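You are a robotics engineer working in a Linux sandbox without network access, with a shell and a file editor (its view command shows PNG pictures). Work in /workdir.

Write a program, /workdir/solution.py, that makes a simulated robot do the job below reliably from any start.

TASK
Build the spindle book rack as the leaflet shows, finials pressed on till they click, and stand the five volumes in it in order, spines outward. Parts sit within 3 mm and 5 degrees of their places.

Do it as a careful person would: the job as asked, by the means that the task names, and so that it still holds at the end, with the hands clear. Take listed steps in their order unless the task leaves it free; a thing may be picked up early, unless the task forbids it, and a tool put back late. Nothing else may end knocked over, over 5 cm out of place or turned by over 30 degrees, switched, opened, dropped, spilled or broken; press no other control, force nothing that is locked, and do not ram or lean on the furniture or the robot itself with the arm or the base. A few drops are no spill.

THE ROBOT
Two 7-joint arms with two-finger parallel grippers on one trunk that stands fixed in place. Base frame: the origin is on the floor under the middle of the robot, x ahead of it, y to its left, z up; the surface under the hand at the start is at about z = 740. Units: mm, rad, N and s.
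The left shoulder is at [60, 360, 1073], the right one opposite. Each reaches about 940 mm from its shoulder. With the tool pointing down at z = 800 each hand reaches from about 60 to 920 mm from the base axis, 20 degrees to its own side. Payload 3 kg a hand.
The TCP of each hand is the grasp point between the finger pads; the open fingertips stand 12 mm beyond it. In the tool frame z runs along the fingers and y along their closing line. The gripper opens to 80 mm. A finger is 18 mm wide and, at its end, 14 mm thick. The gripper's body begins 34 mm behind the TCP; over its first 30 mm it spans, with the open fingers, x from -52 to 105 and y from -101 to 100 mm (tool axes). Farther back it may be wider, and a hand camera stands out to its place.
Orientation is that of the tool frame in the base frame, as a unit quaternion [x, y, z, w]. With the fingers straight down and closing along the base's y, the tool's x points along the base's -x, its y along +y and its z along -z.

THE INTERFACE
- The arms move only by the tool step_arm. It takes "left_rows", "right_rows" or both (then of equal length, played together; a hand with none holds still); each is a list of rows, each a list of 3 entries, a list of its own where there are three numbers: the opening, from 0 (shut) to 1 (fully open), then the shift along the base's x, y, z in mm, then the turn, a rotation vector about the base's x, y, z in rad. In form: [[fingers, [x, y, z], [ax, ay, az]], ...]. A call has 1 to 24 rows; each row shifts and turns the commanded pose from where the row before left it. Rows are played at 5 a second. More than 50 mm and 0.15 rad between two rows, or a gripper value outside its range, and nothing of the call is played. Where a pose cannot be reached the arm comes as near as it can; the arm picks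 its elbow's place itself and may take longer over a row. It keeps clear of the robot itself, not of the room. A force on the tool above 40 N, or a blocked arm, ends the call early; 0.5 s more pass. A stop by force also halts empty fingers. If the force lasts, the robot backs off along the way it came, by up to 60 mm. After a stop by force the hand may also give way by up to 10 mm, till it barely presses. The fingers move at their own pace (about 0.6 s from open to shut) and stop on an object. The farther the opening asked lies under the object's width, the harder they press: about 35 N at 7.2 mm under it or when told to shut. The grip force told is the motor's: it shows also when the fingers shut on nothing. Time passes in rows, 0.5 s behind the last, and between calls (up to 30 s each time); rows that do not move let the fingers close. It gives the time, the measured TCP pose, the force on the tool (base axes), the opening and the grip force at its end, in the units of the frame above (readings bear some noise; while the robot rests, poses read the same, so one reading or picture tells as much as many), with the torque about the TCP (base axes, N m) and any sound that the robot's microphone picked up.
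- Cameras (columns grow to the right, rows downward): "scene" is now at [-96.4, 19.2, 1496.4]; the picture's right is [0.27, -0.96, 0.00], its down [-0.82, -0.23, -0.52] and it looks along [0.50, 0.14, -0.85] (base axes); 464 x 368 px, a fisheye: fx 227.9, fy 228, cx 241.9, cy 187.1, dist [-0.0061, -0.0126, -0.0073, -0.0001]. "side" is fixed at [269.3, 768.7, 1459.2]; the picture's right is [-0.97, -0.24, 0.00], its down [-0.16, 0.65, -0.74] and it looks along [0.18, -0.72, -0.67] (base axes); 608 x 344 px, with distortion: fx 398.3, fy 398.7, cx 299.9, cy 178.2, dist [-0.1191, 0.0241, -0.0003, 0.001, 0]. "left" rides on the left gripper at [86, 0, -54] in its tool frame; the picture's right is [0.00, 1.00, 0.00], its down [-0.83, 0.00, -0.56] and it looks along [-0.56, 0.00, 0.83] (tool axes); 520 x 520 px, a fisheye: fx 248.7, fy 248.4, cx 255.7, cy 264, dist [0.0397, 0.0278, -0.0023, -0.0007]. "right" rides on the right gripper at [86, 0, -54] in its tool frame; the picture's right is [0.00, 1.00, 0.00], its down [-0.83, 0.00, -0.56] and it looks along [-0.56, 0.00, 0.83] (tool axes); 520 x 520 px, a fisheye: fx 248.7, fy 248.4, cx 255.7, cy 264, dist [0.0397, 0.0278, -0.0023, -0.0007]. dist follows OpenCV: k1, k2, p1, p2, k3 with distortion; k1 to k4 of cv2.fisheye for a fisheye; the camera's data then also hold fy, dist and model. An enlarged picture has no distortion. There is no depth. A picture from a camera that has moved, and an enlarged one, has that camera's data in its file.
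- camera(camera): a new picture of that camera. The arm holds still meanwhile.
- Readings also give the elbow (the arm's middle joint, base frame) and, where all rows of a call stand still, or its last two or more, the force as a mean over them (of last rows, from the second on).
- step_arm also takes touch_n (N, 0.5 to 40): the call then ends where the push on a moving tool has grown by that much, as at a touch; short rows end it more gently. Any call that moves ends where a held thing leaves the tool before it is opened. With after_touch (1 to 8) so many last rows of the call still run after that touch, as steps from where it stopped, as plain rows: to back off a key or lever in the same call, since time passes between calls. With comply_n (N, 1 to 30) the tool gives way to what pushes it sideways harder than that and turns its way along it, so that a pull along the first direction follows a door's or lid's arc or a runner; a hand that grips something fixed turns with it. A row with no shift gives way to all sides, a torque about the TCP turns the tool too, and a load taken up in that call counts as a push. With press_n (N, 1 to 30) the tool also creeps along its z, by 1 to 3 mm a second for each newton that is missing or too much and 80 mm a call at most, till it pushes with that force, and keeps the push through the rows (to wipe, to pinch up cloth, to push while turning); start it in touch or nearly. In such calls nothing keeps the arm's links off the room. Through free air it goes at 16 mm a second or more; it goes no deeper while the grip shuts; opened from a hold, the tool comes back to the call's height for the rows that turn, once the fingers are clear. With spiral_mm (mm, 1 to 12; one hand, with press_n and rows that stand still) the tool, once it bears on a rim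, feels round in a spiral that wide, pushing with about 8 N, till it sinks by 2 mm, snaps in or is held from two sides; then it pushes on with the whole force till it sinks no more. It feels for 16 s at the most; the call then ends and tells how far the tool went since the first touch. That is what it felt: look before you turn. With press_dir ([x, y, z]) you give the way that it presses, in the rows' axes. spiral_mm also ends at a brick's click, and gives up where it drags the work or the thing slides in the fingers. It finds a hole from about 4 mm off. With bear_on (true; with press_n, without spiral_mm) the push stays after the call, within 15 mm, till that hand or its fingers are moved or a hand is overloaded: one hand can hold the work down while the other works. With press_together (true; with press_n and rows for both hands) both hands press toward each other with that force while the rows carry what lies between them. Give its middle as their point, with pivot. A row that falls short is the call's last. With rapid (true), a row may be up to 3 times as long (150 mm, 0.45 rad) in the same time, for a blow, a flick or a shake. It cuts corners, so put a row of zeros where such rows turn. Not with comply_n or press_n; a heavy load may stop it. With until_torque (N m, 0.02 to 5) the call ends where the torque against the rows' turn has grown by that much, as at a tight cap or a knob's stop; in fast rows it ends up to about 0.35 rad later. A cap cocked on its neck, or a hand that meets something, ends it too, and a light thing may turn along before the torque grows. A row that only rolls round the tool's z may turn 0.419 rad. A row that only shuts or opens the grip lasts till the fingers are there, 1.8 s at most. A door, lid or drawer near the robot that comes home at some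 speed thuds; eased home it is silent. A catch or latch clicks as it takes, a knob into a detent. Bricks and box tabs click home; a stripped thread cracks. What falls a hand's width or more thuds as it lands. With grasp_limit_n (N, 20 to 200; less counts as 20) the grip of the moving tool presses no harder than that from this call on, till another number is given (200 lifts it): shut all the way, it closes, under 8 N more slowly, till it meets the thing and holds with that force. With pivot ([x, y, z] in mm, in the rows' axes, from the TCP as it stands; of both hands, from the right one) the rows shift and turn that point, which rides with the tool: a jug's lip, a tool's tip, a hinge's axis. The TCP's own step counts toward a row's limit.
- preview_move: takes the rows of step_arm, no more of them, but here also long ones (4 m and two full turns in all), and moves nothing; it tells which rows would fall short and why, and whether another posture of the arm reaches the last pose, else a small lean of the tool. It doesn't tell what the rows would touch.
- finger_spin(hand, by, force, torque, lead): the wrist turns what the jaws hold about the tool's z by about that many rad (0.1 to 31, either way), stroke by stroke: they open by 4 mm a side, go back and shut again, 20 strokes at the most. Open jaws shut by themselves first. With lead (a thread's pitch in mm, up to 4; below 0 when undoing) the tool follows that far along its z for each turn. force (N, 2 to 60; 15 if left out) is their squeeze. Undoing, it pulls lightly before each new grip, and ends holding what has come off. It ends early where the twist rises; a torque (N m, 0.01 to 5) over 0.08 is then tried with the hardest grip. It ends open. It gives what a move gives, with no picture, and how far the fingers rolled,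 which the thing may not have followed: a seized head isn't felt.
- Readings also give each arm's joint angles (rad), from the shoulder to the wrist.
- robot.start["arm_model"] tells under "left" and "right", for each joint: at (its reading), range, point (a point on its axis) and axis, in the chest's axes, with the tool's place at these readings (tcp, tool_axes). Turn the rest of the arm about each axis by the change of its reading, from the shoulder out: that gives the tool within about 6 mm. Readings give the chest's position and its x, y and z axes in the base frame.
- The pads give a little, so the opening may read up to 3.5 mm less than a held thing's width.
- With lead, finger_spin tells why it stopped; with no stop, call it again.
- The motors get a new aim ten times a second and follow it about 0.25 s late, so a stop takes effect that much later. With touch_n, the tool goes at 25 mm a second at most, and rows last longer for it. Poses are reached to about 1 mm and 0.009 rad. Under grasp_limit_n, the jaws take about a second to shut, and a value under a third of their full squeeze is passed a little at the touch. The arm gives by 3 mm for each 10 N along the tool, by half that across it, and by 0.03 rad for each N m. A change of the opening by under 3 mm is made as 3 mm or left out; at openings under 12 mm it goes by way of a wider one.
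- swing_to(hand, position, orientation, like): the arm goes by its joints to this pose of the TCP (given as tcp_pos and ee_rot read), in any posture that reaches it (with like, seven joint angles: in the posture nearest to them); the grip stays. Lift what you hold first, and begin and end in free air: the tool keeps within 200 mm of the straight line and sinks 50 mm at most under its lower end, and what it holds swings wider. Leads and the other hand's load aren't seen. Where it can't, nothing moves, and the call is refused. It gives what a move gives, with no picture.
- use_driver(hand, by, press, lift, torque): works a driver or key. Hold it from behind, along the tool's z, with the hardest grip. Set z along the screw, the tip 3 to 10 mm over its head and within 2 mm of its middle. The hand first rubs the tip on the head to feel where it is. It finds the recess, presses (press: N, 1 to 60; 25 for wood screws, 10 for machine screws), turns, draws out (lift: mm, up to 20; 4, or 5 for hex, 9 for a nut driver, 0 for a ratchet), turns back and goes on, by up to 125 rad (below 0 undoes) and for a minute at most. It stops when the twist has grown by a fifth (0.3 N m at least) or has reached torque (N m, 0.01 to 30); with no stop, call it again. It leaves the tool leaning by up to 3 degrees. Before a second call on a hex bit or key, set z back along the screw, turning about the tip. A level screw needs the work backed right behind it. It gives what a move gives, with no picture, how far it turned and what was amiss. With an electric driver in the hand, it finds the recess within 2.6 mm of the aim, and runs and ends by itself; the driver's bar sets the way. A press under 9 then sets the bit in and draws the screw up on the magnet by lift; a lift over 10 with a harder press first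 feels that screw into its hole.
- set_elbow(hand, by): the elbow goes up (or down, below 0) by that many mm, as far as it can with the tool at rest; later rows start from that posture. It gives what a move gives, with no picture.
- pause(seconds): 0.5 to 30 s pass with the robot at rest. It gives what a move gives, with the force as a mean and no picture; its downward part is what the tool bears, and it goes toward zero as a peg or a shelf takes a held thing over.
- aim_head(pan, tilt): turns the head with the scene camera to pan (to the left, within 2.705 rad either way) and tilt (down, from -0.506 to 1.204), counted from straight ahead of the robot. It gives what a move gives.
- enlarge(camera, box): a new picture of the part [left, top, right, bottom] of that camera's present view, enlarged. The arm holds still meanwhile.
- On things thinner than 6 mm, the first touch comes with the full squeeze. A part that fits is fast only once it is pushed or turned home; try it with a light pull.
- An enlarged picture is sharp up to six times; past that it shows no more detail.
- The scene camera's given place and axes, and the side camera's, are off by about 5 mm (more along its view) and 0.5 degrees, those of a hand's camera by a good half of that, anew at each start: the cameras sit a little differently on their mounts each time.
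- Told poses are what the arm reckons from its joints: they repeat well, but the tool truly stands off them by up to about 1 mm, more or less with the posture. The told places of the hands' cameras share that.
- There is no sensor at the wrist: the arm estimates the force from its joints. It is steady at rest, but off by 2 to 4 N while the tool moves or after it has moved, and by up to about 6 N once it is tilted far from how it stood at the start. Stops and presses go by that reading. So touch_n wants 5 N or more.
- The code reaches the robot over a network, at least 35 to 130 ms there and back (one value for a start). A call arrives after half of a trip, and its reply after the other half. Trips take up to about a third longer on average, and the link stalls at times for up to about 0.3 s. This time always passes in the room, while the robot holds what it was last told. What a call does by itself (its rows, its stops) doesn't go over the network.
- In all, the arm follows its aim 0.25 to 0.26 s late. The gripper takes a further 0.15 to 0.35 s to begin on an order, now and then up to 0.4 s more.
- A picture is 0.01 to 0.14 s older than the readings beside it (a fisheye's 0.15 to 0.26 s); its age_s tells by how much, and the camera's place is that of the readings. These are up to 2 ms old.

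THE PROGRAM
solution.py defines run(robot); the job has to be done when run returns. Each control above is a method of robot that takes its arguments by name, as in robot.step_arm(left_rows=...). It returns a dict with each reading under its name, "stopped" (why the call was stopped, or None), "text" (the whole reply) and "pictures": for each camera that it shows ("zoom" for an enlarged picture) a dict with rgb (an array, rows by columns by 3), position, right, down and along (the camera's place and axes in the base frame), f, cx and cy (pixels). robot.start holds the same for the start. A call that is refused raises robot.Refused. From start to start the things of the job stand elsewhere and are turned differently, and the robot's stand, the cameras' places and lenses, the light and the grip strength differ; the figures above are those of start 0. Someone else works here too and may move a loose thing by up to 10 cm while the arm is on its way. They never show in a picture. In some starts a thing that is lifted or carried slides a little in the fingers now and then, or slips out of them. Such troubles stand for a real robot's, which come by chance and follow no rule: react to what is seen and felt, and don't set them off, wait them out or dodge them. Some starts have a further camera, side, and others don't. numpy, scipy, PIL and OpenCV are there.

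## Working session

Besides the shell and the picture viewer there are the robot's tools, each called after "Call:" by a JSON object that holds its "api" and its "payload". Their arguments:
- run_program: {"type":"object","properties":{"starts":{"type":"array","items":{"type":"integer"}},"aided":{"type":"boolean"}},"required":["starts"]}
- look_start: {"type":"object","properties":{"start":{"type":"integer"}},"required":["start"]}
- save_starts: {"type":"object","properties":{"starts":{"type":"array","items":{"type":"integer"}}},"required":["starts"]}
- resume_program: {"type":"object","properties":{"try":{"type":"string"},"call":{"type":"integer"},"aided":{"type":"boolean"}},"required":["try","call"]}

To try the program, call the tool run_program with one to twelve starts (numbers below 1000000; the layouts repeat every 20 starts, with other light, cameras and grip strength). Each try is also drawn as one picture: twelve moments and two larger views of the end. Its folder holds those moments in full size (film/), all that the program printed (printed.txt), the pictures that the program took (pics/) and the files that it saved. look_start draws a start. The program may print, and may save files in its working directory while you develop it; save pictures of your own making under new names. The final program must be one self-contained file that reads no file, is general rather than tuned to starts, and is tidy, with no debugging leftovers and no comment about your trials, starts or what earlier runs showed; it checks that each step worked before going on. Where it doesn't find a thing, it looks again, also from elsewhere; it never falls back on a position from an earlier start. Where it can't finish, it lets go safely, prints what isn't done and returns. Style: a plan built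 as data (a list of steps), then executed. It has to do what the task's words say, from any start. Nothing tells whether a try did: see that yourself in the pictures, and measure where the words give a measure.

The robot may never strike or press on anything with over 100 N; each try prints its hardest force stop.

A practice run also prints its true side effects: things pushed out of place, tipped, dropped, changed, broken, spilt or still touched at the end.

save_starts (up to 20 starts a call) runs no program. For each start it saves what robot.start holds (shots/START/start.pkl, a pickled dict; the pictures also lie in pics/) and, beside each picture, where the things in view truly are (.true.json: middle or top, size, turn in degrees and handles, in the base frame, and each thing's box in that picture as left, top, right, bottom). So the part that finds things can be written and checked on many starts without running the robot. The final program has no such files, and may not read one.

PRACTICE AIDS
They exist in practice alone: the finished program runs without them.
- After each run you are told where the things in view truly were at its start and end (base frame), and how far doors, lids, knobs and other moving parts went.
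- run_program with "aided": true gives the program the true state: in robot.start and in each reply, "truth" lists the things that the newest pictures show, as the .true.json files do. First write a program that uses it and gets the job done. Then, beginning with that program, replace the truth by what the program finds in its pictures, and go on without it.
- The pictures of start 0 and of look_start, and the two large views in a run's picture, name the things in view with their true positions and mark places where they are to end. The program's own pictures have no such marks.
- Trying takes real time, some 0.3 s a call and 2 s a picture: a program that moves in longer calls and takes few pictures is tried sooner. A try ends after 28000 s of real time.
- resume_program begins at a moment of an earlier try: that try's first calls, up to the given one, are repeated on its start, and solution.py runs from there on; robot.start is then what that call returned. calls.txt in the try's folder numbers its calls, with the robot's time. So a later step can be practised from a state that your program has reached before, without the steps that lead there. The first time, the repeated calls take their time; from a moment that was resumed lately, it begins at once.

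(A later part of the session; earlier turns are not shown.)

```bash
cd /workdir && cat dev/src/50_* dev/src/52_*
```

```text
# ---------------------------------------------------------------- what is known of the table

@dataclass(eq=False)
class Thing:
    """A part, where it was last seen, and its seat once it is in the rack."""
    part: str
    pose: np.ndarray
    seat: Seat = None

    @property
    def kind(self):
        return KINDS[self.part]

    @property
    def boxes(self):
        return self.kind.shape.boxes.at(self.pose)


class World:
    def __init__(self):
        self.rack = None
        self.leaflet = None
        self.things = []
        self.lost = []  # things as they were last known, before they fell or were not found there
        self.holders = Shape(Boxes())
        self.places = {}  # where parts stand in each holder
        self.backdrop = Boxes()
        self.spots = np.zeros((0, 2))

    def seated(self, seat):
        return next((thing for thing in self.things if thing.seat is seat), None)

    def loose(self, part=None):
        return [thing for thing in self.things if not thing.seat and part in (None, thing.part)]

    def lying(self):
        """The loose parts that lie on the table itself."""
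        return [thing for thing in self.loose() if thing.kind.shape.boxes.lowest(thing.pose) < TABLE + 3]

    def over_rack(self, thing):
        return (np.abs(apply(inverse(self.rack), thing.boxes.middle())[:2]) < (124, 78)).all()

    def lose(self, thing):
        self.things.remove(thing)
        self.lost.append(thing)

    def add(self, part, pose):
        """Takes note of a part that was found. If it looks alike both ways round, it is turned as it last was."""
        for lost in self.lost:
            if lost.part == part and not lost.kind.shape.turned:
                pose = min(pose, pose @ turn(Z, 180), key=lambda pose: angle(pose, lost.pose))
        seat = next((seat for seat in SEATS if seat.part == part and not self.seated(seat)), None)
        place = self.rack @ seat.pose
        sits = distance(pose, place) < 3 and min(angle(pose @ turned, place) for turned in KINDS[part].turns()) < 9
        self.things.append(Thing(part, place, seat) if sits else Thing(part, pose))

    def missing(self, part):
        return sum(seat.part == part for seat in SEATS) - sum(thing.part == part for thing in self.things)

    def move_rack(self, pose):
        self.rack = pose
        for thing in self.things:
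            if thing.seat:
                thing.pose = pose @ thing.seat.pose

    def rack_shape(self, seats=SEATS):
        return Shape.joined([BASE] + [thing.kind.shape.at(thing.seat.pose) for thing in self.things if thing.seat in seats])

    def solids(self, which, but, rack):
        """The boxes or the cores of all that stands on the table, but for some things or the base."""
        solids = [getattr(thing.kind.shape, which).at(thing.pose) for thing in self.things
                  if thing not in but and (rack or not thing.seat)]
        if rack and self.rack is not None and BASE not in but:
            solids.append(getattr(BASE, which).at(self.rack))
        return sum(solids, getattr(self.holders, which))

    def obstacles(self, *but, rack=True):
        return self.solids("boxes", but, rack) + self.backdrop

    def screens(self, *but, rack=True):
        return self.solids("cores", but, rack)

    def bears(self, boxes, poses):
        """For each pose, whether these boxes would lie well on the table top."""
        corners = (poses[:, :2, :3] @ boxes.corners()[::2].T + poses[:, :2, 3:]).swapaxes(1, 2)
        return KDTree(self.spots).query(corners)[0].max(-1) < 36

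    def holds_up(self, boxes, pose, slack):
        """Whether these boxes can lie at this pose: touching something, and sunk into nothing but a slot or a hole."""
        height, gaps = boxes.lowest(pose) - TABLE, boxes.gaps([pose, pose @ shift(z=14)], self.obstacles())
        return min(height, gaps[0]) < slack and min(height, gaps.max() if pose[2, 2] > 0.85 else gaps[0]) > -slack

    def before(self, seat, rack, spare=None):
        """The world as it will be when this seat's turn comes, with the rack at that pose and one thing spared."""
        world = copy.copy(self)
        world.things = [thing if thing is spare else copy.copy(thing) for thing in self.things]
        for earlier in SEATS[:SEATS.index(seat)]:
            free = [thing for thing in world.loose(earlier.part) if thing is not spare]
            if free and not world.seated(earlier):
                free[0].seat = earlier
        world.move_rack(rack)
        return world


# ---------------------------------------------------------------- finding things

HALF_TURNS = (np.eye(4), shift(0, -16) @ turn(Z, 180), turn(Z, 180))  # the base looks much alike after these
WHOLE_TABLE = np.array([(200, -700), (950, 620)])


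def around(pose, reach):
    return where(pose)[:2] + np.array([[-reach], [reach]])


def find_rack(world, views, region, doubt=1.0):
    """The rack, as far as it is built, in that region; doubt is how far the cameras' places may be off."""
    shape = world.rack_shape()
    spread = (3 * doubt, 3 * doubt, doubt, 0, 0, 1.5)
    poses = [match.pose @ turned for match in scan(shape, views, *region, count=3) for turned in HALF_TURNS]
    poses += [] if world.rack is None else [world.rack]
    found = best(fit(shape, pose, views, spread, world.screens(rack=False)) for pose in poses)
    return Match(flat(*where(found.pose)[:2], TABLE, heading(found.pose)), found.support)


def calibrate_camera(hand, rack, base_views, finger_views):
    """Finds where the hand's camera truly sits, from how it shows the finger pads and the level base."""
    mount = hand.mount

    def pads(error):
        return [(view, PADS[side], inverse(error @ mount) @ shift(y=side * gap / 2), Boxes())
                for view, gap in finger_views for side in (-1, 1)]

    offset = shift(*adjust(lambda unknowns: pads(shift(*unknowns)), np.full(3, 3.5))[0])
    poses = []
    for view in base_views:
        view.set_mount(offset @ mount)
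        found = best(fit(BASE, rack @ turned, [view], (5, 5, 1.5, 0, 0, 1.5)) for turned in HALF_TURNS)
        poses.append(flat(*where(found.pose)[:2], TABLE, heading(found.pose)))

    def staging(unknowns):
        error = nudge(unknowns[:6]) @ offset
        return pads(error) + [(view, BASE, inverse(view.tool @ error @ mount) @ pose @ flat(*own), view.blinds)
                              for view, pose, own in zip(base_views, poses, unknowns[6:].reshape(-1, 4))]

    unknowns, support = adjust(staging, np.r_[[0.7] * 3, [0.006] * 3, [1.5, 1.5, 0.5, 0.4] * len(base_views)])
    hand.mount = nudge(unknowns[:6]) @ offset @ mount
    return Match(poses[-1] @ flat(*unknowns[-4:] * (1, 1, 0, 1)), support)


def find_backdrop(world, views):
    """The leaflet behind the rack and the wall behind the leaflet."""
    x, y, _ = where(world.rack)
    leaflet = best(fit(LEAFLET, shift(x + dx, y + dy, TABLE), views[:2], (12, 12, 0, 0, 0, 1), world.screens())
                   for dx in range(70, 260, 30) for dy in range(-120, 121, 30))
    leaflet = fit(LEAFLET, leaflet.pose, views, (4, 4, 0.5, 0, 0, 1), world.screens())
    if leaflet.support < SEEN:
        raise Trouble("the leaflet is not to be seen")
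    wall = fit(WALL, leaflet.pose, views, (1.5, 0, 0, 0, 0, 0), world.screens())
    world.leaflet, world.backdrop = leaflet.pose, LEAFLET.boxes.at(leaflet.pose) + WALL.boxes.at(wall.pose)


def find_holder(world, views, name):
    """Adds a holder to the world, and gives the poses of the parts in it."""
    holder, part, places = HOLDERS[name]
    shape = sum((part.at(place) for place in places), holder)
    found = best(fit(shape, match.pose, views, (3, 3, 0, 0, 0, 2), world.screens())
                 for match in scan(shape, views, *WHOLE_TABLE, 360 if name == "volume" else 180, 3))
    if found.support < 0.4:
        raise Trouble(f"the {name}s are not to be seen")
    world.holders += holder.at(found.pose)
    world.places[name] = [found.pose @ place for place in places]
    return world.places[name]


def tint(views, points, screens):
    """The redness and yellowness at each of the points, by the views that show it; not a number if none does."""
    shown = np.array([view.shows(points, screens) for view in views])[..., None]
    total = (shown * [view.colour(points)[:, 1:] for view in views]).sum(0)
    return total / np.where(shown.any(0), shown.sum(0), np.nan)


def name_volumes(world, views, poses, table):
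    """Tells the volumes at these poses apart by the colours of their covers."""
    screens = sum((BOOK.cores.at(pose) for pose in poses), world.screens())
    cover = np.array([(x, y, z) for x in (-12, 12) for y in range(-40, 41, 20) for z in range(90, 136, 15)]
                     + [(x, -50, z) for x in (-8, 8) for z in range(90, 136, 15)])
    hues = unit(np.array([np.nanmedian(tint(views, apply(pose, cover), screens), 0) for pose in poses]) - table + (0.07, 0.15))
    likeness = hues @ np.array(list(COVERS.values()))[:, 1:].T
    order = max(itertools.permutations(COVERS), key=lambda order: sum(
        likeness[k, list(COVERS).index(colour)] for k, colour in enumerate(order)))
    return [Thing(colour + " volume", pose) for colour, pose in zip(order, poses)]


def seam(pose, views, screens):
    """How plainly the fine line shows that parts the lap of a short rail at this pose from its body."""
    points = apply(pose, [[(x, y, 14) for y in range(-6, 7)] for x in np.arange(43.5, 50.6, 0.25)])
    profiles = [view.colour(points)[..., 0].mean(1) for view in views if view.shows(points[::7, ::4], screens).all()]
    return sum(max(0.0, (np.minimum(p[:-16], p[16:]) - p[8:-8]).max()) for p in profiles) / max(len(profiles), 1)


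def match_resting(shape, pose, views, screens):
    """The best fit of a shape that rests about there. A lying finial may point any way, a short rail either way."""
    middle = shift(*shape.boxes.at(pose).middle())
    rest = inverse(middle) @ pose
    rests = ([rest, rest @ turn(Z, 180)] if shape is SHORT_RAIL else
             [turn(Z, yaw) @ rest for yaw in range(0, 360, 30 if shape is FINIAL and pose[2, 2] < 0.7 else 360)])
    spread = (3, 3, 0, 0, 0, 10) if shape is FINIAL else (3, 3, 0.5 * views[0].enlarged, 0, 0, 2)
    found = [Match(match.pose @ rest, match.support)
             for rest in rests for match in [fit(shape.at(rest), middle, views, spread, screens)]]
    return max(found, key=lambda match: match.support + (3 * seam(match.pose, views, screens) if shape is SHORT_RAIL else 0))


def match_finial(pose, views, screens):
    """The best fit of a finial that lies within a finger's width of there."""
    region = around(shift(*FINIAL.boxes.at(pose).middle()), 14)
    found = scan(FINIAL.at(ON_ITS_SIDE), views, *region, count=2, foot=pose[2, 3] - ON_ITS_SIDE[2, 3], cell=1.5)
    return best(match_resting(FINIAL, start, views, screens) for start in [pose] + [match.pose @ ON_ITS_SIDE for match in found])


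def match_fallen(shape, pose, views, screens, doubt=1.0):
    """The best fit of a shape that lies about like that, be it level or not."""
    middle = shift(*shape.boxes.middle())
    spread = np.multiply(doubt, (4, 4, 4, 6, 6, 0 if shape.turned else 6))
    found = fit(shape.at(inverse(middle)), pose @ middle, views, spread, screens)
    return Match(found.pose @ inverse(middle), found.support)


def find_fallen(world, views, kind, region):
    """The likeliest ways in which a part of this kind lies in the region, on whatever there is and however it leans."""
    shape, starts = kind.shape, []
    for lean, level in itertools.product(kind.leans, (0, 8, 16, 25, 34, 48, 62, 78, 94)):
        rest = turn(Y, lean) @ shift(*-shape.boxes.middle())
        rest = shift(z=-shape.boxes.lowest(rest)) @ rest
        starts += [Match(match.pose @ rest, match.support)
                   for match in scan(shape.at(rest), views, *region, 360 if lean else kind.period, 4, TABLE + level)
                   if world.holds_up(shape.boxes, match.pose @ rest, 8)]
    matches = [match_fallen(shape, start.pose, views, world.screens()) for start in ranked(starts)[:40]]
    found = []
    for match in ranked(matches):
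        if world.holds_up(shape.boxes, match.pose, 5) and all(distance(match.pose, other.pose) > 12 for other in found):
            found.append(match)
    return found


def find_loose(world, views, part):
    """Looks for the missing parts of this kind on the free table."""
    kind = KINDS[part]
    found = []
    for match in scan(kind.shape.at(kind.rest), views, *WHOLE_TABLE, 360 if kind.shape is FINIAL else 180, world.missing(part) + 5):
        if match.support > 0.25 and kind.shape.boxes.gaps(match.pose @ kind.rest, world.obstacles())[0] > -6:
            close = match_resting(kind.shape, match.pose @ kind.rest, views, world.screens())
            found.append(Match(close.pose, (2 * close.support + match.support) / 3))
    for match in ranked(found):
        if match.support > SEEN and world.missing(part) and kind.shape.boxes.gaps(match.pose, world.obstacles())[0] > -4:
            world.add(part, match.pose)


def find_missing(world, views):
    """Looks for the parts that are not accounted for, in the holders and on the table."""
    for part, kind in KINDS.items():
        for place in world.places.get(part.split()[-1], ()):
            if world.missing(part) and all(distance(thing.pose, place) > 10 for thing in world.things):
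                found = match_resting(kind.shape, place, views, world.screens())
                if found.support > SEEN:
                    world.add(part, found.pose)
        if world.missing(part):
            find_loose(world, views, part)


def table_tint(world, views):
    """The table's own redness and yellowness, as it shows before the rack."""
    points = where(world.rack) + [(x, y, 0) for x in range(-220, -90, 12) for y in range(-300, 100, 12)]
    return np.nanmedian(tint(views, points, world.screens()), 0)


def find_spots(world, views, table):
    """A grid of places where the table top goes on for a good way all round."""
    grid = np.moveaxis(np.mgrid[200:950:15, -700:400:15], 0, -1).astype(float)
    points = np.c_[grid.reshape(-1, 2), np.full(grid[..., 0].size, TABLE)]
    wooden = tint(views, points, world.screens())[:, 1] > table[1] - 0.07
    top = (wooden | (world.obstacles().distances(points).min(1) < 20)).reshape(grid.shape[:2]).astype(np.uint8)
    top = cv2.erode(cv2.morphologyEx(top, cv2.MORPH_CLOSE, np.ones((3, 3))), np.ones((7, 7)), borderValue=0)
    world.spots = grid[::2, ::2][top[::2, ::2] > 0]
```

```bash
cd /workdir && cat dev/src/55_*
```

```text
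# ---------------------------------------------------------------- planning

TAKE_PLAY, LEAVE_PLAY = 9.0, 6.0  # how much wider than the part the jaws stand to take it and to leave it
LOOK_RISE = 40.0
HOOK_PLAY = 3.0
CLEAR_HEIGHTS = (TABLE + 155, TABLE + 200)  # over the rack, and over the books in it


@dataclass
class Way:
    """One way to take a part or to leave it, with the tool's pose for that."""
    cost: float
    hand: Hand = None
    grip: Grip = None
    tool: np.ndarray = None
    target: np.ndarray = None
    release: float = 0.0


NO_WAY = Way(np.inf)


def cheapest(ways):
    return min(ways, key=lambda way: way.cost, default=NO_WAY)


def above(tools, height):
    """Tool poses that far back along the way they come in: from above, and square to the closing line."""
    raised = np.array(tools)
    raised[..., :3, 3] += height * unit(Z - raised[..., 2:3, 1] * raised[..., :3, 1])
    return raised


def rate(hand, tools, opening, obstacles):
    """How awkward each of these tool poses is when it is reached from above; infinite if it cannot be."""
    shape, tools = tools.shape[:-2], tools.reshape(-1, 4, 4)
    body, obstacles = PALM + fingers(opening), obstacles + hand.other_arm
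    roll = np.abs(tools[:, 2, 1])
    costs = np.where((body.lowest(tools) > TABLE - 1) & (roll < 0.55), 0.0, np.inf)
    for pose, cost in hand.setbacks:
        turned = np.degrees(length(tools[:, :3, :3] - pose[:3, :3]).max(1))
        apart = np.maximum(turned, length(tools[:, :2, 3] - pose[:2, 3]))
        costs += np.where(apart < 10, cost, np.where(apart < 35, min(cost, 6) / 2, 0))
    for lift in (0, 15, 30, 45, 65, 90):
        open_ = np.isfinite(costs)
        gaps = body.gaps(above(tools[open_], lift), obstacles, 12.0)
        costs[open_] = np.maximum(costs[open_], np.where(gaps > hand.clearance, (12 - gaps) ** 2 / 20, np.inf))
    for lift in (0, 140):
        open_ = np.isfinite(costs)
        if open_.any():
            angles, spare = hand.kinematics.solve(shift(z=lift) @ tools[open_])
            gaps = hand.kinematics.link_gaps(angles, obstacles)
            strain = (20 * np.maximum(0.55 - spare, 0) ** 2 + 0.1 * (angles[:, 4] ** 2 + angles[:, 6] ** 2)
                      + np.maximum(35 - gaps, 0) / 20)
            costs[open_] += np.where((spare > 0.1) & (gaps > 8), strain, np.inf)
    return (costs + 10 * roll + length(tools[:, :2, 3] - hand.kinematics.shoulder[:2]) / 400).reshape(shape)


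def rate_grips(hand, grips, places, play, obstacles):
    """The tool's pose for each grip on a part at each of the places, and how awkward it is."""
    tools = np.array([places @ grip.pose for grip in grips])
    costs, widths = np.zeros(tools.shape[:-2]), np.array([grip.width for grip in grips])
    for width in set(widths):
        costs[widths == width] = rate(hand, tools[widths == width], min(width + play, 80), obstacles)
    return tools, costs


def ways_to_take(world, hand, thing, poses=None, grips=None):
    """For each grip, the best way to take the thing where it is; or, for each of other poses, those ways."""
    kind, grips = thing.kind, grips or thing.kind.grips
    places = np.array([thing.pose] if poses is None else poses)
    turns = np.eye(4)[None] if kind.shape.turned and places[0, 2, 2] < 0.7 else kind.turns()
    tools, costs = rate_grips(hand, grips, places[:, None] @ turns, TAKE_PLAY, world.obstacles(thing))
    ways = [[Way(cost.min() + grip.cost, hand, grip, tool[cost.argmin()], place @ turns[cost.argmin()])
             for grip, cost, tool in zip(grips, costs[:, k], tools[:, k])] for k, place in enumerate(places)]
    return ways[0] if poses is None else ways


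def ways_to_seat(world, hand, seat, thing=None, grips=None):
    """For each grip, the best way to let a part down into its seat."""
    kind, grips = KINDS[seat.part], grips or KINDS[seat.part].grips
    targets = world.rack @ seat.pose @ kind.turns()
    lifts = np.array([shift(z=release) for release in kind.releases])
    yielding = map(world.seated, VOLUME_SEATS if seat in VOLUME_SEATS else ())
    tools, costs = rate_grips(hand, grips, lifts[:, None] @ targets, LEAVE_PLAY, world.obstacles(thing, *yielding))
    costs += 0.15 * np.array(kind.releases)[:, None]
    best = [np.unravel_index(cost.argmin(), cost.shape) for cost in costs]
    return [Way(cost[i, j], hand, grip, tool[i, j], targets[j], kind.releases[i])
            for grip, cost, tool, (i, j) in zip(grips, costs, tools, best)]


def fingertips(tilt):
    """The tool's pose with the lowest edge of its fingertips level with the origin."""
    return pointing((0, 0, 9 * abs(np.sin(np.radians(tilt)))), 0, tilt) @ shift(z=-12)


def way_to_touch(hands, tools, opening, obstacles, motions=()):
    """The best of these tool poses, for a hand that is then to be moved by each of the motions."""
    tools = np.array(tools)
    leans = np.degrees(np.arccos(np.clip(-tools[:, 2, 2], -1, 1)))
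    ways = []
    for hand in hands:
        costs = rate(hand, np.array([tools, *(motion @ tools for motion in motions)]), opening, obstacles).max(0) + leans / 5
        ways.append(Way(costs.min(), hand, Grip(np.eye(4), opening), tools[costs.argmin()]))
    return cheapest(ways)


def way_to_press(world, hands, thing):
    """The best way to set the shut fingers on the top of a thing."""
    top = [*thing.boxes.middle()[:2], thing.boxes.corners()[:, 2].max()]
    tools = [flat(*top, yaw) @ fingertips(tilt) for yaw in range(0, 360, 15) for tilt in (0, -10, -20, -30)]
    return way_to_touch(hands, tools, 0, world.obstacles(thing))


def hooks(edge, depth, play):
    """Tool poses with the fingers that deep behind an edge, whose x points away from the thing, and leaning over it."""
    return [edge @ flat(play + depth * np.tan(lean) + 9 * np.cos(lean), 0, -depth, yaw) @ fingertips(sign * np.degrees(lean))
            for yaw, sign in ((0, -1), (180, 1)) for lean in np.radians(range(0, 51, 5))]


def prods(edge, depth, play):
    """Tool poses with the back of one shut finger that deep behind such an edge."""
    return [edge @ flat(play + 14.5, 0, -depth, yaw) @ fingertips(tilt) for yaw in (90, -90) for tilt in range(-30, 41, 10)]


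def top_edges(thing):
    """A frame on each upper edge of the box round a thing, with x outward, and the edge's length."""
    axis = min(thing.pose[:3, :3].T, key=lambda axis: abs(axis[2]))
    for yaw in range(0, 360, 45 if thing.kind.shape is FINIAL else 90):
        facing = turn(Z, np.degrees(np.arctan2(axis[1], axis[0])) + yaw)
        x, y, z = thing.kind.shape.boxes.at(inverse(facing) @ thing.pose).corners().T
        yield facing @ shift(x.max(), (y.max() + y.min()) / 2, z.max()), np.ptp(y)


def take_costs(world, hands, thing, poses):
    """How awkward it is to take the thing at each of these poses, by any grip."""
    grips = [grip for _, grips in thing.kind.stages for grip in grips]
    return np.min([[cheapest(ways).cost for ways in ways_to_take(world, hand, thing, poses, grips)] for hand in hands], 0)


def can_take(world, hands, thing):
    return take_costs(world, hands, thing, [thing.pose])[0] < np.inf


def way_to_push(world, hands, thing):
    """How to push a thing over the table, or off what it lies on, to where it can be taken."""
    boxes, obstacles = thing.kind.shape.boxes, world.obstacles(thing)
    tight = min(4.0, boxes.gaps(thing.pose, obstacles)[0] - 2)
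    fall = shift(z=min(0.0, TABLE - boxes.lowest(thing.pose)))
    ways = []
    for edge, span in top_edges(thing):
        goals = np.array([shift(*-far * edge[:3, 0]) @ thing.pose for far in range(10, 230, 10)])
        goals = goals[np.minimum.accumulate(boxes.gaps(goals, obstacles)) > tight]
        goals = goals[boxes.gaps(fall @ goals, obstacles) > -1]
        good = world.bears(boxes, goals) & (take_costs(world, hands, thing, fall @ goals) < 12) if len(goals) else []
        goal = next((goal for goal, before, there in zip(goals[1:], good, good[1:]) if before and there), None)
        for depth, play in ((10, 3), (6, 1.5), (3, 0)) if goal is not None else ():
            motions = [shift(*share * (where(goal) - where(thing.pose))) for share in (0.25, 0.5, 0.75, 1)]
            for tools, opening in ((hooks(edge, depth, play), float(np.clip(span - 40, 0, 80))), (prods(edge, depth, play), 0)):
                way = way_to_touch(hands, tools, opening, obstacles, motions)
                way.cost, way.target = way.cost + distance(goal, thing.pose) / 20 + 30 / depth, goal
                ways.append(way)
    return cheapest(ways)


def far_side(rack):
    """The rack's frame, turned such that its y points away from the robot."""
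    return rack if rack[0, 1] > 0 else rack @ turn(Z, 180)


def way_to_draw(world, hands, goal):
    """The best way to set the open fingers behind the base, to draw it to goal."""
    for depth, play in ((13, HOOK_PLAY), (10, 2), (7, 1.5), (4, 1)):
        tools = hooks(far_side(world.rack) @ flat(0, 72.6, 34, 90), depth, play)
        way = way_to_touch(hands, tools, 80, world.obstacles(BASE), [goal @ inverse(world.rack)])
        if way.cost < np.inf:
            break
    return way


def direct_way(world, hands, thing, seat):
    """The best way to take the thing such that the same grip also seats it."""
    ways = []
    for hand in hands:
        takes = [way for way in ways_to_take(world, hand, thing) if way.cost < np.inf]
        if takes:
            for take, leave in zip(takes, ways_to_seat(world, hand, seat, thing, [way.grip for way in takes])):
                take.cost += leave.cost
                ways.append(take)
    return cheapest(ways)


def shortlist(ways_of, hands):
    """Each hand's two best ways."""
    return [way for hand in hands for way in sorted(ways_of(hand), key=lambda way: way.cost)[:2] if way.cost < np.inf]


def way_to_shift(world, later, hands, thing, rest, grips, sequels):
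    """How to take the thing by one of the grips, and where to leave it in that rest, such that in the later world it
    can be taken as one of the sequels needs."""
    kind = thing.kind
    takes = shortlist(lambda hand: ways_to_take(world, hand, thing, grips=grips), hands)
    if not takes:
        return NO_WAY, NO_WAY
    yaws = np.arange(0, kind.period if rest is UPRIGHT else 360, 15 if kind.shape is LONG_RAIL else 30)
    spots = world.spots[np.argsort(length(world.spots - where(later.rack)[:2] + (220, 0)))]
    poses = np.array([flat(*spot, TABLE, yaw) @ rest for spot in spots for yaw in yaws])
    poses = poses[world.bears(kind.shape.boxes, poses)]
    gaps = kind.shape.boxes.gaps(poses, world.obstacles(thing) + later.obstacles(thing))
    poses = np.concatenate([poses[gaps > 38], poses[(gaps > 12) & (gaps <= 38)]])
    for first in range(0, len(poses), 120):
        some = poses[first:first + 120]
        onward = np.min([[ways[0].cost + way.cost for ways in ways_to_take(later, way.hand, thing, some, [way.grip])]
                         for way in sequels], 0)
        pairs = [(take.cost + leave.cost + cost, take, leave) for take in takes
                 for (leave,), cost in zip(ways_to_take(world, take.hand, thing, some, [take.grip]), onward)]
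        cost, take, leave = min(pairs, key=lambda pair: pair[0])
        if cost < np.inf:
            return take, leave
    return NO_WAY, NO_WAY


def detour(world, later, hands, thing, seat):
    """How to take the thing now and where to leave it, so that in the later world it can be taken and seated;
    or else how to get it a stage nearer to that."""
    sequels = shortlist(lambda hand: ways_to_seat(later, hand, seat, thing), hands)
    for rest, grips in thing.kind.stages if sequels else ():
        take, leave = way_to_shift(world, later, hands, thing, rest, grips, sequels)
        if take.cost < np.inf:
            return take, leave
        sequels = [Way(grip.cost, hand, grip) for hand in hands for grip in grips]
    return NO_WAY, NO_WAY


def rack_path(start, goal):
    """Poses of the rack as it slides from start to goal."""
    count = int(distance(start, goal) / 5 + angle(start, goal)) + 1
    return np.array([flat(*(where(start) + share * (where(goal) - where(start))),
                          heading(start) + share * wrap(heading(goal) - heading(start)))
                     for share in np.arange(1, count + 1) / count])


def first_seat(world, thing):
    return next(seat for seat in SEATS if seat.part == thing.part and not world.seated(seat))


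def roomy_pose(world, hands):
    """A pose of the rack, near the present one, at which the hands have room at every empty seat and loose part."""
    fixed = world.holders.boxes + world.backdrop
    tight = min(5.0, BASE.boxes.gaps(world.rack, fixed)[0] - 1)
    empty = sorted((seat for seat in SEATS if not world.seated(seat)), key=lambda seat: seat.part != "long rail")
    due = min(empty, key=SEATS.index)

    def gettable(thing, pose):
        now = world.before(due, pose, thing)
        return (can_take(now, hands, thing) or can_take(world.before(first_seat(world, thing), pose, thing), hands, thing)
                or way_to_push(now, hands, thing).cost < np.inf)

    def roomy(seat, pose, limit):
        limit += 4 * (seat.part != "long rail")
        return any(cheapest(ways_to_seat(world.before(seat, pose), hand, seat)).cost < limit for hand in hands)

    far = far_side(world.rack)
    moves = {(ahead * drift, -ahead, 0, np.clip(-wrap(heading(far), 90), -1, 1) * ahead * twist)
             for ahead in range(0, 190, 10) for drift in (0, -0.2, 0.2) for twist in (0, 0.1)}
    poses = [far @ flat(*move) @ inverse(far) @ world.rack for move in sorted(moves, key=lambda move: np.abs(move) @ (4, 1, 0, 4))]
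    poses = [pose for pose in poses if BASE.boxes.gaps(rack_path(world.rack, pose), fixed).min() >= tight]
    trapped = [thing for thing in world.lying() if not gettable(thing, world.rack) and gettable(thing, shift(z=-1000))]
    for freed, limit in itertools.product((trapped, []), (6.0, np.inf)):
        for pose in poses:
            if all(gettable(thing, pose) for thing in freed) and all(roomy(seat, pose, limit) for seat in empty):
                return pose
    raise Trouble("there is no room for the hands at the rack")


def routes(hand, goal, obstacles, front):
    """Ways from where the hand is to goal, as legs of poses: up, across and down, turning well short of x = front."""
    between, body = hand.kinematics.between, hand.body()

    def raised(pose, height):
        return shift(z=max(0.0, height - body.lowest(pose))) @ pose

    def drawn_back(pose, back):
        return shift(min(0.0, front - back - pose[0, 3])) @ pose

    def free(legs, margins):
        poses = np.array([pose for leg in legs for pose in leg])
        if any((body.gaps(np.array(leg), obstacles) < margin).any() for leg, margin in zip(legs, margins)):
            return False
        angles, spare = hand.kinematics.solve(poses)
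        return spare.min() > 0.02 and hand.kinematics.link_gaps(angles, obstacles).min() > 0

    start = hand.pose
    tight = min(10.0, body.gaps(np.array([start, goal]), obstacles).min() - 1)
    legs = [between(start, goal, 15)]
    if distance(start, goal) < 70 and angle(start, goal) < 25 and free(legs, [tight]):
        yield legs
    for margin, back, height in itertools.product((20, 6), (-1000, 130, 200, 270), CLEAR_HEIGHTS):
        over = [raised(start, height), raised(goal, height)]
        stops = [over[0], drawn_back(over[0], back), drawn_back(over[1], back), over[1]]
        across = [raised(pose, height) for a, b in zip(stops, stops[1:]) for pose in between(a, b, 14 if hand.load else 35)]
        legs = [between(start, over[0], 25), across, between(over[1], goal, 20)]
        if free(legs, [min(tight, 0), min(margin, body.gaps(np.array(over), obstacles).min() - 1), min(tight, 0)]):
            yield legs
```

```bash
cd /workdir && head -c 29000 dev/src/60_*
```

```text
# ---------------------------------------------------------------- doing the job

TRIES = 10


class Job:
    def __init__(self, robot):
        self.robot = robot
        self.hands = [Hand(robot, "right"), Hand(robot, "left")]
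        self.world = World()

    # ------------------------------------------------------------ moving

    def straighten(self, hand):
        """Brings an arm whose elbow has strayed back into its usual posture, as far as there is room for that."""
        if hand.strays():
            hand.lift_elbow()
        if hand.strays():
            body, obstacles = hand.body(), self.world.obstacles(hand.load)
            up = shift(z=max(0.0, CLEAR_HEIGHTS[1] - body.lowest(hand.pose)))
            swing = up @ hand.kinematics.forward(np.linspace(hand.angles, hand.posture(), 12))[0]
            if body.gaps(swing, obstacles).min() > 30 and hand.reaches([up @ hand.pose]):
                hand.line(up @ hand.pose)
                hand.swing_back()

    def move(self, hand, goal):
        """Brings the hand to goal by a free way."""
        front = self.world.leaflet[0, 3] if self.world.leaflet is not None else np.inf
        for legs in routes(hand, goal, self.world.obstacles(hand.load) + hand.other_arm, front):
            if len(legs) == 1 or hand.reaches(sum(legs, [])):
                break
        else:
            hand.give_up(goal, f"the {hand.name} hand finds no free way")
        stopped = (hand.play([pose for leg in legs[:-1] for pose in leg + leg[-1:]])
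                   or distance(hand.pose, goal) + angle(hand.pose, goal) > 3 and not hand.feel_to(goal, 20, 12, 3))
        if stopped:
            hand.give_up(goal, f"the {hand.name} hand was stopped on its way", 5)

    def park(self, hand):
        if distance(hand.pose, hand.home) > 20:
            self.straighten(hand)
            self.move(hand, hand.home)
            self.straighten(hand)

    def travel(self, hand, goal):
        """Brings the hand to goal, with the other one out of its way."""
        self.park(self.hands[hand is self.hands[0]])
        self.straighten(hand)
        self.move(hand, goal)

    def look_from(self, hand, x, y, z):
        self.travel(hand, hand.upright_at((x, y, z)))
        return hand.look()

    # ------------------------------------------------------------ looking round

    def find_base(self):
        hand = self.hands[0]
        for x, y in ((400, -40), (520, 60), (400, 200), (520, -200)):
            found = find_rack(self.world, [self.look_from(hand, x, y, 1080)], WHOLE_TABLE, 2.5)
            if found.support > SEEN:
                self.world.rack = found.pose
                return
        raise Trouble("the base is not to be seen")

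    def calibrate(self, hand):
        x, y, _ = where(self.world.rack)
        base_views, finger_views = [], []
        for dx, dy, z, opening in ((-130, 90, 1000, 80), (-30, 10, 970, 24)):
            hand.set_fingers(opening)
            self.travel(hand, hand.upright_at((x + dx, y + dy * hand.side, z)))
            base_views.append(hand.look(BASE.boxes.grown(15).at(self.world.rack).corners()))
            finger_views.append((hand.look(fingers(hand.gap)[::3].grown(8).at(hand.pose).corners()), hand.gap))
        found = calibrate_camera(hand, self.world.rack, base_views, finger_views)
        if found.support < 0.65:
            raise Trouble(f"the {hand.name} camera could not be calibrated")
        self.world.rack = found.pose

    def tour(self, hand):
        """Views of the hand's side of the table."""
        x, y, _ = where(self.world.rack)
        hand.set_fingers(80)
        stations = ([(-20, 20), (-130, 90), (-10, 260), (-240, 150)] if hand.side > 0 else
                    [(-20, -20), (-130, -90), (-10, -250), (-20, -440), (-200, -420), (-240, -150)])
        return [self.look_from(hand, x + dx, y + dy, 1000) for dx, dy in stations]

    def survey(self):
        world = self.world = World()
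        self.find_base()
        tours = []
        for hand in self.hands:
            self.calibrate(hand)
            tours.append(self.tour(hand))
        right, left = tours
        for part in ("divider", "spindle"):
            world.things += [Thing(part, pose) for pose in find_holder(world, right, part)]
        world.things += name_volumes(world, left, find_holder(world, left, "volume"), table_tint(world, left))
        find_backdrop(world, right[:3] + left[:2])
        find_missing(world, right + left)
        find_spots(world, right + left, table_tint(world, right + left))

    def look_round(self):
        """Checks all that is known of the loose parts, and looks for those that are missing."""
        world = self.world
        views = [view for hand in self.hands for view in self.tour(hand)]
        for thing in world.lying():
            if fit(thing.kind.shape, thing.pose, views, (1.5, 1.5, 1.5, 1, 1, 1), world.screens(thing)).support < GLIMPSED:
                world.lose(thing)
        find_missing(world, views)

    def views_of(self, boxes):
        """Enlarged views of what lies in these boxes, from several sides."""
        x, y, _ = boxes.middle()
        hand, views = self.hands[bool(y > self.world.rack[1, 3])], []
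        hand.set_fingers(80)
        for dx, dy in ((-60, 0), (30, -110), (90, 0), (30, 110)):
            with contextlib.suppress(Trouble):
                self.travel(hand, hand.upright_at((min(x + dx, self.world.leaflet[0, 3] - 70), y + dy, 1010)))
                views.append(hand.look(boxes.corners()))
        if len(views) < 2:
            raise Trouble("the hand does not get a view")
        return views

    def search(self, lost, reach):
        """Looks for a lost part within reach of where it was, and makes sure of it from close by."""
        world, shape = self.world, lost.kind.shape
        low, high = around(shift(*lost.boxes.middle()), reach)
        views = self.views_of(Boxes.spanning((low[0], high[0], low[1], high[1], TABLE, TABLE + 90)))
        for match in find_fallen(world, views, lost.kind, (low, high))[:3]:
            if match.support > 0.3:
                close = self.views_of(shape.boxes.grown(12).at(match.pose))
                found = best(match_fallen(shape, match.pose, close, world.screens(), doubt) for doubt in (0.3, 1))
                if found.support > GLIMPSED + 0.05 and world.holds_up(shape.boxes, found.pose, 4):
                    return world.add(lost.part, found.pose)

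    def recover(self, count):
        """Gets the hands clear after a trouble, and finds out how things stand."""
        world = self.world
        for hand in self.hands:
            if hand.load and not hand.grips():
                hand.load.pose = hand.load_pose()
                world.lose(hand.load)
                hand.load = None
            if not hand.load and hand.opening == 0:
                hand.set_fingers(hand.gap + TAKE_PLAY)
            if hand.body().gaps(hand.pose, world.obstacles(hand.load))[0] < 10:
                hand.rise(LOOK_RISE)
        if len(world.spots) and not any(hand.load for hand in self.hands):
            for thing in world.lost[::-1]:
                if world.missing(thing.part):
                    self.search(thing, 110 + 40 * (count % 3))
            if any(map(world.missing, KINDS)):
                self.look_round()
            world.lost = [thing for thing in world.lost if world.missing(thing.part)]

    def attempt(self, step, *arguments):
        """Does a step of the plan; after a trouble it takes stock and tries again."""
        for hand in self.hands:
            hand.setbacks.clear()
        for count in range(1, TRIES + 1):
            for hand in self.hands:
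                hand.clearance = np.interp(count, (3, 7), (2, -1))
            try:
                if count > 1:
                    self.recover(count - 2)
                return step(self, *arguments)
            except (Trouble, self.robot.Refused):
                if count == TRIES:
                    raise

    # ------------------------------------------------------------ taking and leaving

    def sight(self, hand, thing):
        """Measures a thing from close by."""
        shape, screens = thing.kind.shape, self.world.screens(thing)
        views = [hand.look(thing.boxes.grown(12).corners())]
        rolls = shape is FINIAL and thing.pose[2, 2] < 0.7
        found = match_finial(thing.pose, views, screens) if rolls else match_resting(shape, thing.pose, views, screens)
        if found.support < (GLIMPSED if self.world.over_rack(thing) else SEEN):
            self.world.lose(thing)
            raise Trouble(f"the {thing.part} is not where it was")
        thing.pose = found.pose

    def approach(self, thing, way, opening):
        """Brings the hand close over a thing, and gives the way's tool pose for where the thing is then seen."""
        hand, planned = way.hand, thing.pose
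        hand.set_fingers(opening)
        self.travel(hand, above(way.tool, LOOK_RISE))
        self.sight(hand, thing)
        tool = thing.pose @ inverse(planned) @ way.tool
        if distance(tool, way.tool) > 5 or angle(tool, way.tool) > 12:
            raise Trouble(f"the {thing.part} lies otherwise than it did")
        hand.line(above(tool, 25))
        return tool

    def grasp(self, thing, way):
        """Shuts the jaws on a thing where it stands."""
        hand, thing.pose = way.hand, way.target
        tool = self.approach(thing, way, way.grip.width + TAKE_PLAY)
        if not hand.feel_to(tool, 8, 8, 2):
            hand.give_up(tool, f"the fingers met something on their way to the {thing.part}", 3)
        hand.width = way.grip.width
        hand.set_fingers(0)
        if not hand.grips():
            hand.give_up(tool, f"the jaws missed the {thing.part}", 3)

    def take(self, thing, way):
        hand = way.hand
        self.grasp(thing, way)
        held = inverse(hand.pose) @ thing.pose
        centre = (inverse(hand.pose) @ thing.pose @ way.grip.pose)[1, 3]
        hand.load, hand.held = thing, shift(y=-centre) @ held
        hand.source = Way(0.0, hand, tool=hand.pose, target=thing.pose)
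        if hand.line(above(hand.pose, 25), 8) or not hand.grips():
            raise Trouble(f"the {thing.part} did not come along")

    def let_go(self, hand):
        thing = hand.load
        thing.pose, hand.load = hand.load_pose(), None
        hand.set_fingers(hand.width + LEAVE_PLAY)
        hand.rise(LOOK_RISE)
        return thing

    def set_down(self, way):
        hand = way.hand
        self.travel(hand, shift(z=25) @ way.tool)
        hand.look()
        hand.line(shift(z=-1) @ way.target @ inverse(hand.held), 4, touch_n=6)
        thing = self.let_go(hand)
        thing.pose = way.target
        self.sight(hand, thing)

    def relocate(self, thing, take, leave):
        self.take(thing, take)
        self.set_down(leave)

    def empty_hands(self):
        for hand in self.hands:
            if hand.load:
                self.set_down(hand.source)

    # ------------------------------------------------------------ the rack

    def measure_rack(self, views, about=np.eye(4), enough=0.33):
        """Fits the rack to the views, most closely at the pose about in its own frame; gives whether it is there."""
        world = self.world
        firm = [seat for seat in SEATS if seat not in VOLUME_SEATS]
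        start = shift(z=TABLE - world.rack[2, 3]) @ world.rack @ about
        found = fit(world.rack_shape(firm).at(inverse(about)), start, views, (2, 2, 0.6, 0, 0, 0.8),
                    world.screens(BASE, *map(world.seated, firm)))
        if found.support > enough:
            world.move_rack(found.pose @ inverse(about))
        return found.support > enough

    def watch_rack(self, hand):
        """Looks whether the rack stands where it stood, and else for where it has gone."""
        world, before = self.world, self.world.rack
        views = [hand.look()]
        if not self.measure_rack(views, enough=SEEN):
            found = find_rack(world, views, around(before, 130))
            for dx, dy in ((-130, 0), (-40, 100), (-40, -100)):
                if found.support < (GLIMPSED if distance(found.pose, before) < 5 else SEEN):
                    views.append(self.look_from(hand, *where(before)[:2] + (dx, dy), 1080))
                    found = find_rack(world, views, around(before, 130))
            if found.support < GLIMPSED:
                raise Trouble("the rack is not to be seen")
            world.move_rack(found.pose)
        return len(views) == 1 and distance(before, world.rack) < 5 and angle(before, world.rack) < 2

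    def draw_rack(self, goal):
        world = self.world
        way = way_to_draw(world, self.hands, goal)
        if way.cost == np.inf:
            raise Trouble("there is no room for the fingers behind the base")
        hand, hook = way.hand, inverse(world.rack) @ way.tool
        hand.set_fingers(80)
        self.travel(hand, shift(z=100) @ way.tool)
        if not self.watch_rack(hand):
            raise Trouble("the rack is not where it was")
        self.move(hand, shift(z=25) @ world.rack @ hook)
        if not hand.feel_to(world.rack @ hook, 5, 8, 4):
            raise Trouble("the fingers met something behind the base")
        tools = rack_path(world.rack, shift(-HOOK_PLAY - 6) @ goal) @ hook
        hand.play(list(tools), touch_n=35)
        world.move_rack(shift(HOOK_PLAY + 5) @ flat(*where(hand.pose @ inverse(hook))[:2], TABLE, heading(goal)))
        hand.line(shift(HOOK_PLAY + 2) @ hand.pose)
        hand.rise(100)
        self.watch_rack(hand)

    def push(self, thing, way):
        """Pushes a thing over the table with the fingers behind it."""
        hand, motion = way.hand, way.target @ inverse(thing.pose)
        tool = self.approach(thing, way, way.grip.width)
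        if not hand.feel_to(tool, 3, 6, 2.5):
            hand.give_up(tool, f"the fingers did not get behind the {thing.part}", 3)
        start = hand.pose
        hand.line(motion @ start, 8, touch_n=15)
        thing.pose = shift(*where(hand.pose)[:2] - where(start)[:2]) @ thing.pose
        hand.rise(LOOK_RISE)
        self.sight(hand, thing)

    def put_within_reach(self, thing, later, seat):
        """Moves a thing such that, in the later world, it can be taken to this seat; gives whether that was done."""
        world = self.world
        if not can_take(world, self.hands, thing):
            way = way_to_push(world, self.hands, thing)
            if way.cost < np.inf:
                self.push(thing, way)
        take, leave = detour(world, later, self.hands, thing, seat)
        if take.cost < np.inf:
            self.relocate(thing, take, leave)
        return take.cost < np.inf

    def clear(self, goal):
        """Moves the loose parts that the rack will run into on its way to goal, or hide there."""
        world = self.world
        for thing in 2 * world.lying():
            seat = first_seat(world, thing)
            later = world.before(seat, goal, thing)
            in_path = BASE.boxes.gaps(rack_path(world.rack, goal), thing.boxes).min() < 10
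            now, then = (take_costs(some, self.hands, thing, [thing.pose])[0] for some in (world, later))
            if in_path or then >= max(8, now + 2):
                self.put_within_reach(thing, later, seat)

    def make_room(self):
        """Sees to it that the hands will have room at every seat and every loose part."""
        self.empty_hands()
        for _ in range(4):
            goal = roomy_pose(self.world, self.hands)
            self.clear(goal)
            if distance(goal, self.world.rack) < 1:
                return
            self.draw_rack(goal)

    # ------------------------------------------------------------ fitting the parts

    def fetch(self, seat):
        """Takes a part for this seat, first of all one that lies on the rack, and gives the hand that holds it."""
        world = self.world
        things = [thing for thing in world.loose(seat.part) if world.over_rack(thing)]
        if not things and not shortlist(lambda hand: ways_to_seat(world, hand, seat), self.hands):
            self.make_room()
        things = things or world.loose(seat.part)
        if not things:
            raise Trouble(f"no {seat.part} is to be seen")
        for _ in range(5):
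            way, thing = min(((direct_way(world, self.hands, thing, seat), thing) for thing in things),
                             key=lambda pair: pair[0].cost)
            if way.cost < np.inf:
                self.take(thing, way)
                return way.hand
            if not any(self.put_within_reach(thing, world, seat) for thing in things):
                break
        raise Trouble(f"the {seat.part} cannot be got at")

    def bring(self, hand, seat):
        """Carries the load to above its seat, and gives the way to let it down."""
        world, thing = self.world, hand.load
        for _ in range(3):
            way = cheapest(ways_to_seat(world, hand, seat, thing, [Grip(inverse(hand.held), hand.width)]))
            if way.cost == np.inf:
                self.empty_hands()
                raise Trouble(f"there is no room for the hand at the {seat.name}")
            way.target = inverse(world.rack) @ way.target
            height = max(CLEAR_HEIGHTS[seat in VOLUME_SEATS] - hand.body().lowest(way.tool), thing.kind.mouth + 25)
            self.travel(hand, shift(z=height) @ way.tool)
            if self.watch_rack(hand):
                return way
        raise Trouble("the rack does not stay in its place")

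    def over(self, hand, way, height):
        """The tool's pose that holds the load that far over its seat."""
        return shift(z=height) @ self.world.rack @ way.target @ inverse(hand.held)

    def misplacement(self, hand, way):
        """The load's pose, counted from its seat."""
        return inverse(self.world.rack @ way.target) @ hand.load_pose()

    def look_at_mouth(self, hand, way):
        kind = hand.load.kind
        return hand.look(kind.shape.boxes.grown(14).at(self.world.rack @ way.target @ shift(z=kind.mouth)).corners())

    def measure_pin(self, views, seat):
        """Shifts the rack to where the views show the pin of this finial's seat; gives whether they do."""
        world = self.world
        found = fit(PIN, world.rack @ seat.pose, views, (2.5, 2.5, 1, 0, 0, 0))
        if found.support > GLIMPSED:
            world.move_rack(found.pose @ inverse(seat.pose))
        return found.support > GLIMPSED

    def aim(self, hand, seat, way):
        """Brings the load squarely over the mouth of its seat."""
        world, mouth = self.world, hand.load.kind.mouth
        self.move(hand, self.over(hand, way, mouth + 16))
        sides = []
        if seat in RAIL_SEATS + FINIAL_SEATS:
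            for aside in (-25, 25):
                pose = self.over(hand, way, mouth + 16) @ shift(y=aside)
                if hand.body().gaps(pose, world.obstacles(hand.load))[0] > 6:
                    hand.line(pose)
                    sides.append(self.look_at_mouth(hand, way))
            hand.line(self.over(hand, way, mouth + 16))
        for height in (8, 5, 5):
            views = sides + [self.look_at_mouth(hand, way)]
            if not (self.measure_pin(views, seat) if seat in FINIAL_SEATS else self.measure_rack(views, seat.pose)):
                raise Trouble("the rack is not where it was")
            error = self.misplacement(hand, way)
            if height == 5 and length(error[:2, 3]) < 0.8 and angle(error, np.eye(4)) < 1.2:
                break
            hand.line(self.over(hand, way, mouth + height))

    def insert(self, hand, way):
        """Feels the load into its seat, and gives whether it went in. A rail may tip in the jaws instead."""
        kind = hand.load.kind
        for aside in ((0, 0), (1.5, 0), (-1.5, 0), (0, 1.5), (0, -1.5)):
            target = shift(*aside) @ self.over(hand, way, 0)
            hand.line(shift(z=kind.mouth + 2) @ target)
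            hand.line(shift(z=way.release) @ target, 4, touch_n=14)
            if kind.shape in (LONG_RAIL, SHORT_RAIL):
                self.look_at_mouth(hand, way)
            error = self.misplacement(hand, way)
            if error[2, 3] < max(kind.mouth - 4, way.release + 3) and angle(error, np.eye(4)) < 3.5:
                return True
        return False

    def shelve(self, hand, way):
        """Feels a volume into its bay and lets it down, leaning it so that the finger gets past the volume to its left."""
        mouth = hand.load.kind.mouth
        for aside in (0, 2, -2, 4, -4):
            place = self.world.rack @ way.target @ shift(aside)
            hand.line(place @ shift(z=mouth + 2) @ inverse(hand.held))
            if not hand.line(place @ shift(z=26) @ inverse(hand.held), 4, touch_n=10):
                break
            hand.rise(5)
        else:
            return False
        for lean in (1, 2):
            tool = place @ shift(-0.4 * lean) @ turn(Y, lean) @ inverse(hand.held)
            hand.line(shift(z=24) @ tool)
            hand.line(shift(z=0.5) @ tool, 4, touch_n=8)
            if hand.pose[2, 3] - tool[2, 3] < 5:
                break
        return True

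    def push_on(self, hand, way):
        """Feels a finial onto its pin, along the camera's line of sight, and pushes it home; gives whether it went on."""
        mouth, target = hand.load.kind.mouth, self.over(hand, way, 0)
        sight = unit(np.cross(target[:3, 1], Z))
        for off in (0, 1.3, -1.3, 2.6, -2.6, 3.9, -3.9):
            tool = shift(*off * sight) @ target
            hand.line(shift(z=mouth + 3) @ tool)
            hand.line(tool, 2, touch_n=7)
            if hand.pose[2, 3] - target[2, 3] < 3.2:
                hand.line(shift(z=-11) @ tool, 1.5, touch_n=28)
                return True
            hand.rise(target[2, 3] + mouth + 3 - hand.pose[2, 3])
        return False

    def inspect(self, hand, seat):
        """The pose of the part in this seat, counted from its place; None if it is not seen there."""
        world, thing = self.world, self.world.seated(seat)
        view = hand.look(thing.kind.shape.boxes.grown(25).at(thing.pose).corners())
        self.measure_rack([view], seat.pose)
        if seat in VOLUME_SEATS:
            found = fit(thing.kind.shape, thing.pose, [view], (1.5, 3, 1, 0.5, 1.5, 1), world.screens(thing))
        else:
            found = refit(thing.kind.shape, thing.pose, [view], (1.5, 3, 3, 3, 3, 1), [shift(z=z) for z in (0, 6, 12)],
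                          world.screens(thing))
        return inverse(thing.pose) @ found.pose if found.support > GLIMPSED else None

    def place(self, seat):
        """Puts a part into this seat, and gives whether it is seen to sit right."""
        hand = next((hand for hand in self.hands if hand.load), None) or self.fetch(seat)
        clicks = hand.clicks
        lower = self.push_on if seat in FINIAL_SEATS else self.shelve if seat in VOLUME_SEATS else self.insert
        for _ in range(2):
            way = self.bring(hand, seat)
            self.aim(hand, seat, way)
            if lower(hand, way):
                break
            hand.rise(20)
        else:
            self.empty_hands()
            raise Trouble(f"the {seat.name} does not go in")
        thing = self.let_go(hand)
        thing.seat, thing.pose = seat, self.world.rack @ seat.pose
        return seat.holds(self.inspect(hand, seat)) and (seat not in FINIAL_SEATS or hand.clicks > clicks)

    def press(self, seat):
        """Presses a part home with the shut fingers, and gives how it is then seen or felt to sit."""
        world, thing = self.world, self.world.seated(seat)
        way = way_to_press(world, self.hands, thing)
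        if way.cost == np.inf:
            raise Trouble(f"there is no room to press on the {seat.name}")
        hand, tool = way.hand, inverse(world.rack) @ way.tool
        hand.set_fingers(0)
        self.travel(hand, shift(z=LOOK_RISE) @ way.tool)
        self.watch_rack(hand)
        self.move(hand, shift(z=LOOK_RISE) @ world.rack @ tool)
        self.inspect(hand, seat)
        tool = world.rack @ tool
        hand.line(shift(z=20) @ tool)
        hand.line(shift(z=-14) @ tool, 2, touch_n=32 if seat in FINIAL_SEATS else 12)
        felt = shift(z=hand.pose[2, 3] - tool[2, 3])
        hand.line(shift(z=LOOK_RISE) @ tool)
        seen = self.inspect(hand, seat)
        return felt if seen is None and seat.holds(felt) else seen

    def install(self, seat):
        """Sees to it that this seat has its part, and that the part sits right."""
        world = self.world
        if not world.seated(seat) and self.place(seat):
            return
        thing, error = world.seated(seat), self.press(seat)
        if error is None:
            world.lose(thing)
            raise Trouble(f"the {seat.name} is not in its place")
        if not seat.holds(error):
            thing.seat, thing.pose = None, thing.pose @ error
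            raise Trouble(f"the {seat.name} does not sit right")

    def withdraw(self):
        self.empty_hands()
        for hand in self.hands:
            self.park(hand)

    def abandon(self):
        """Puts any load back, or else down on what lies under it, and takes the hands away."""
        with contextlib.suppress(Trouble, self.robot.Refused):
            self.attempt(Job.withdraw)
        for hand in self.hands:
            with contextlib.suppress(Trouble, self.robot.Refused):
                if hand.load:
                    hand.line(shift(z=TABLE - hand.body().lowest(hand.pose)) @ hand.pose, 5, touch_n=6)
                    self.let_go(hand)
```

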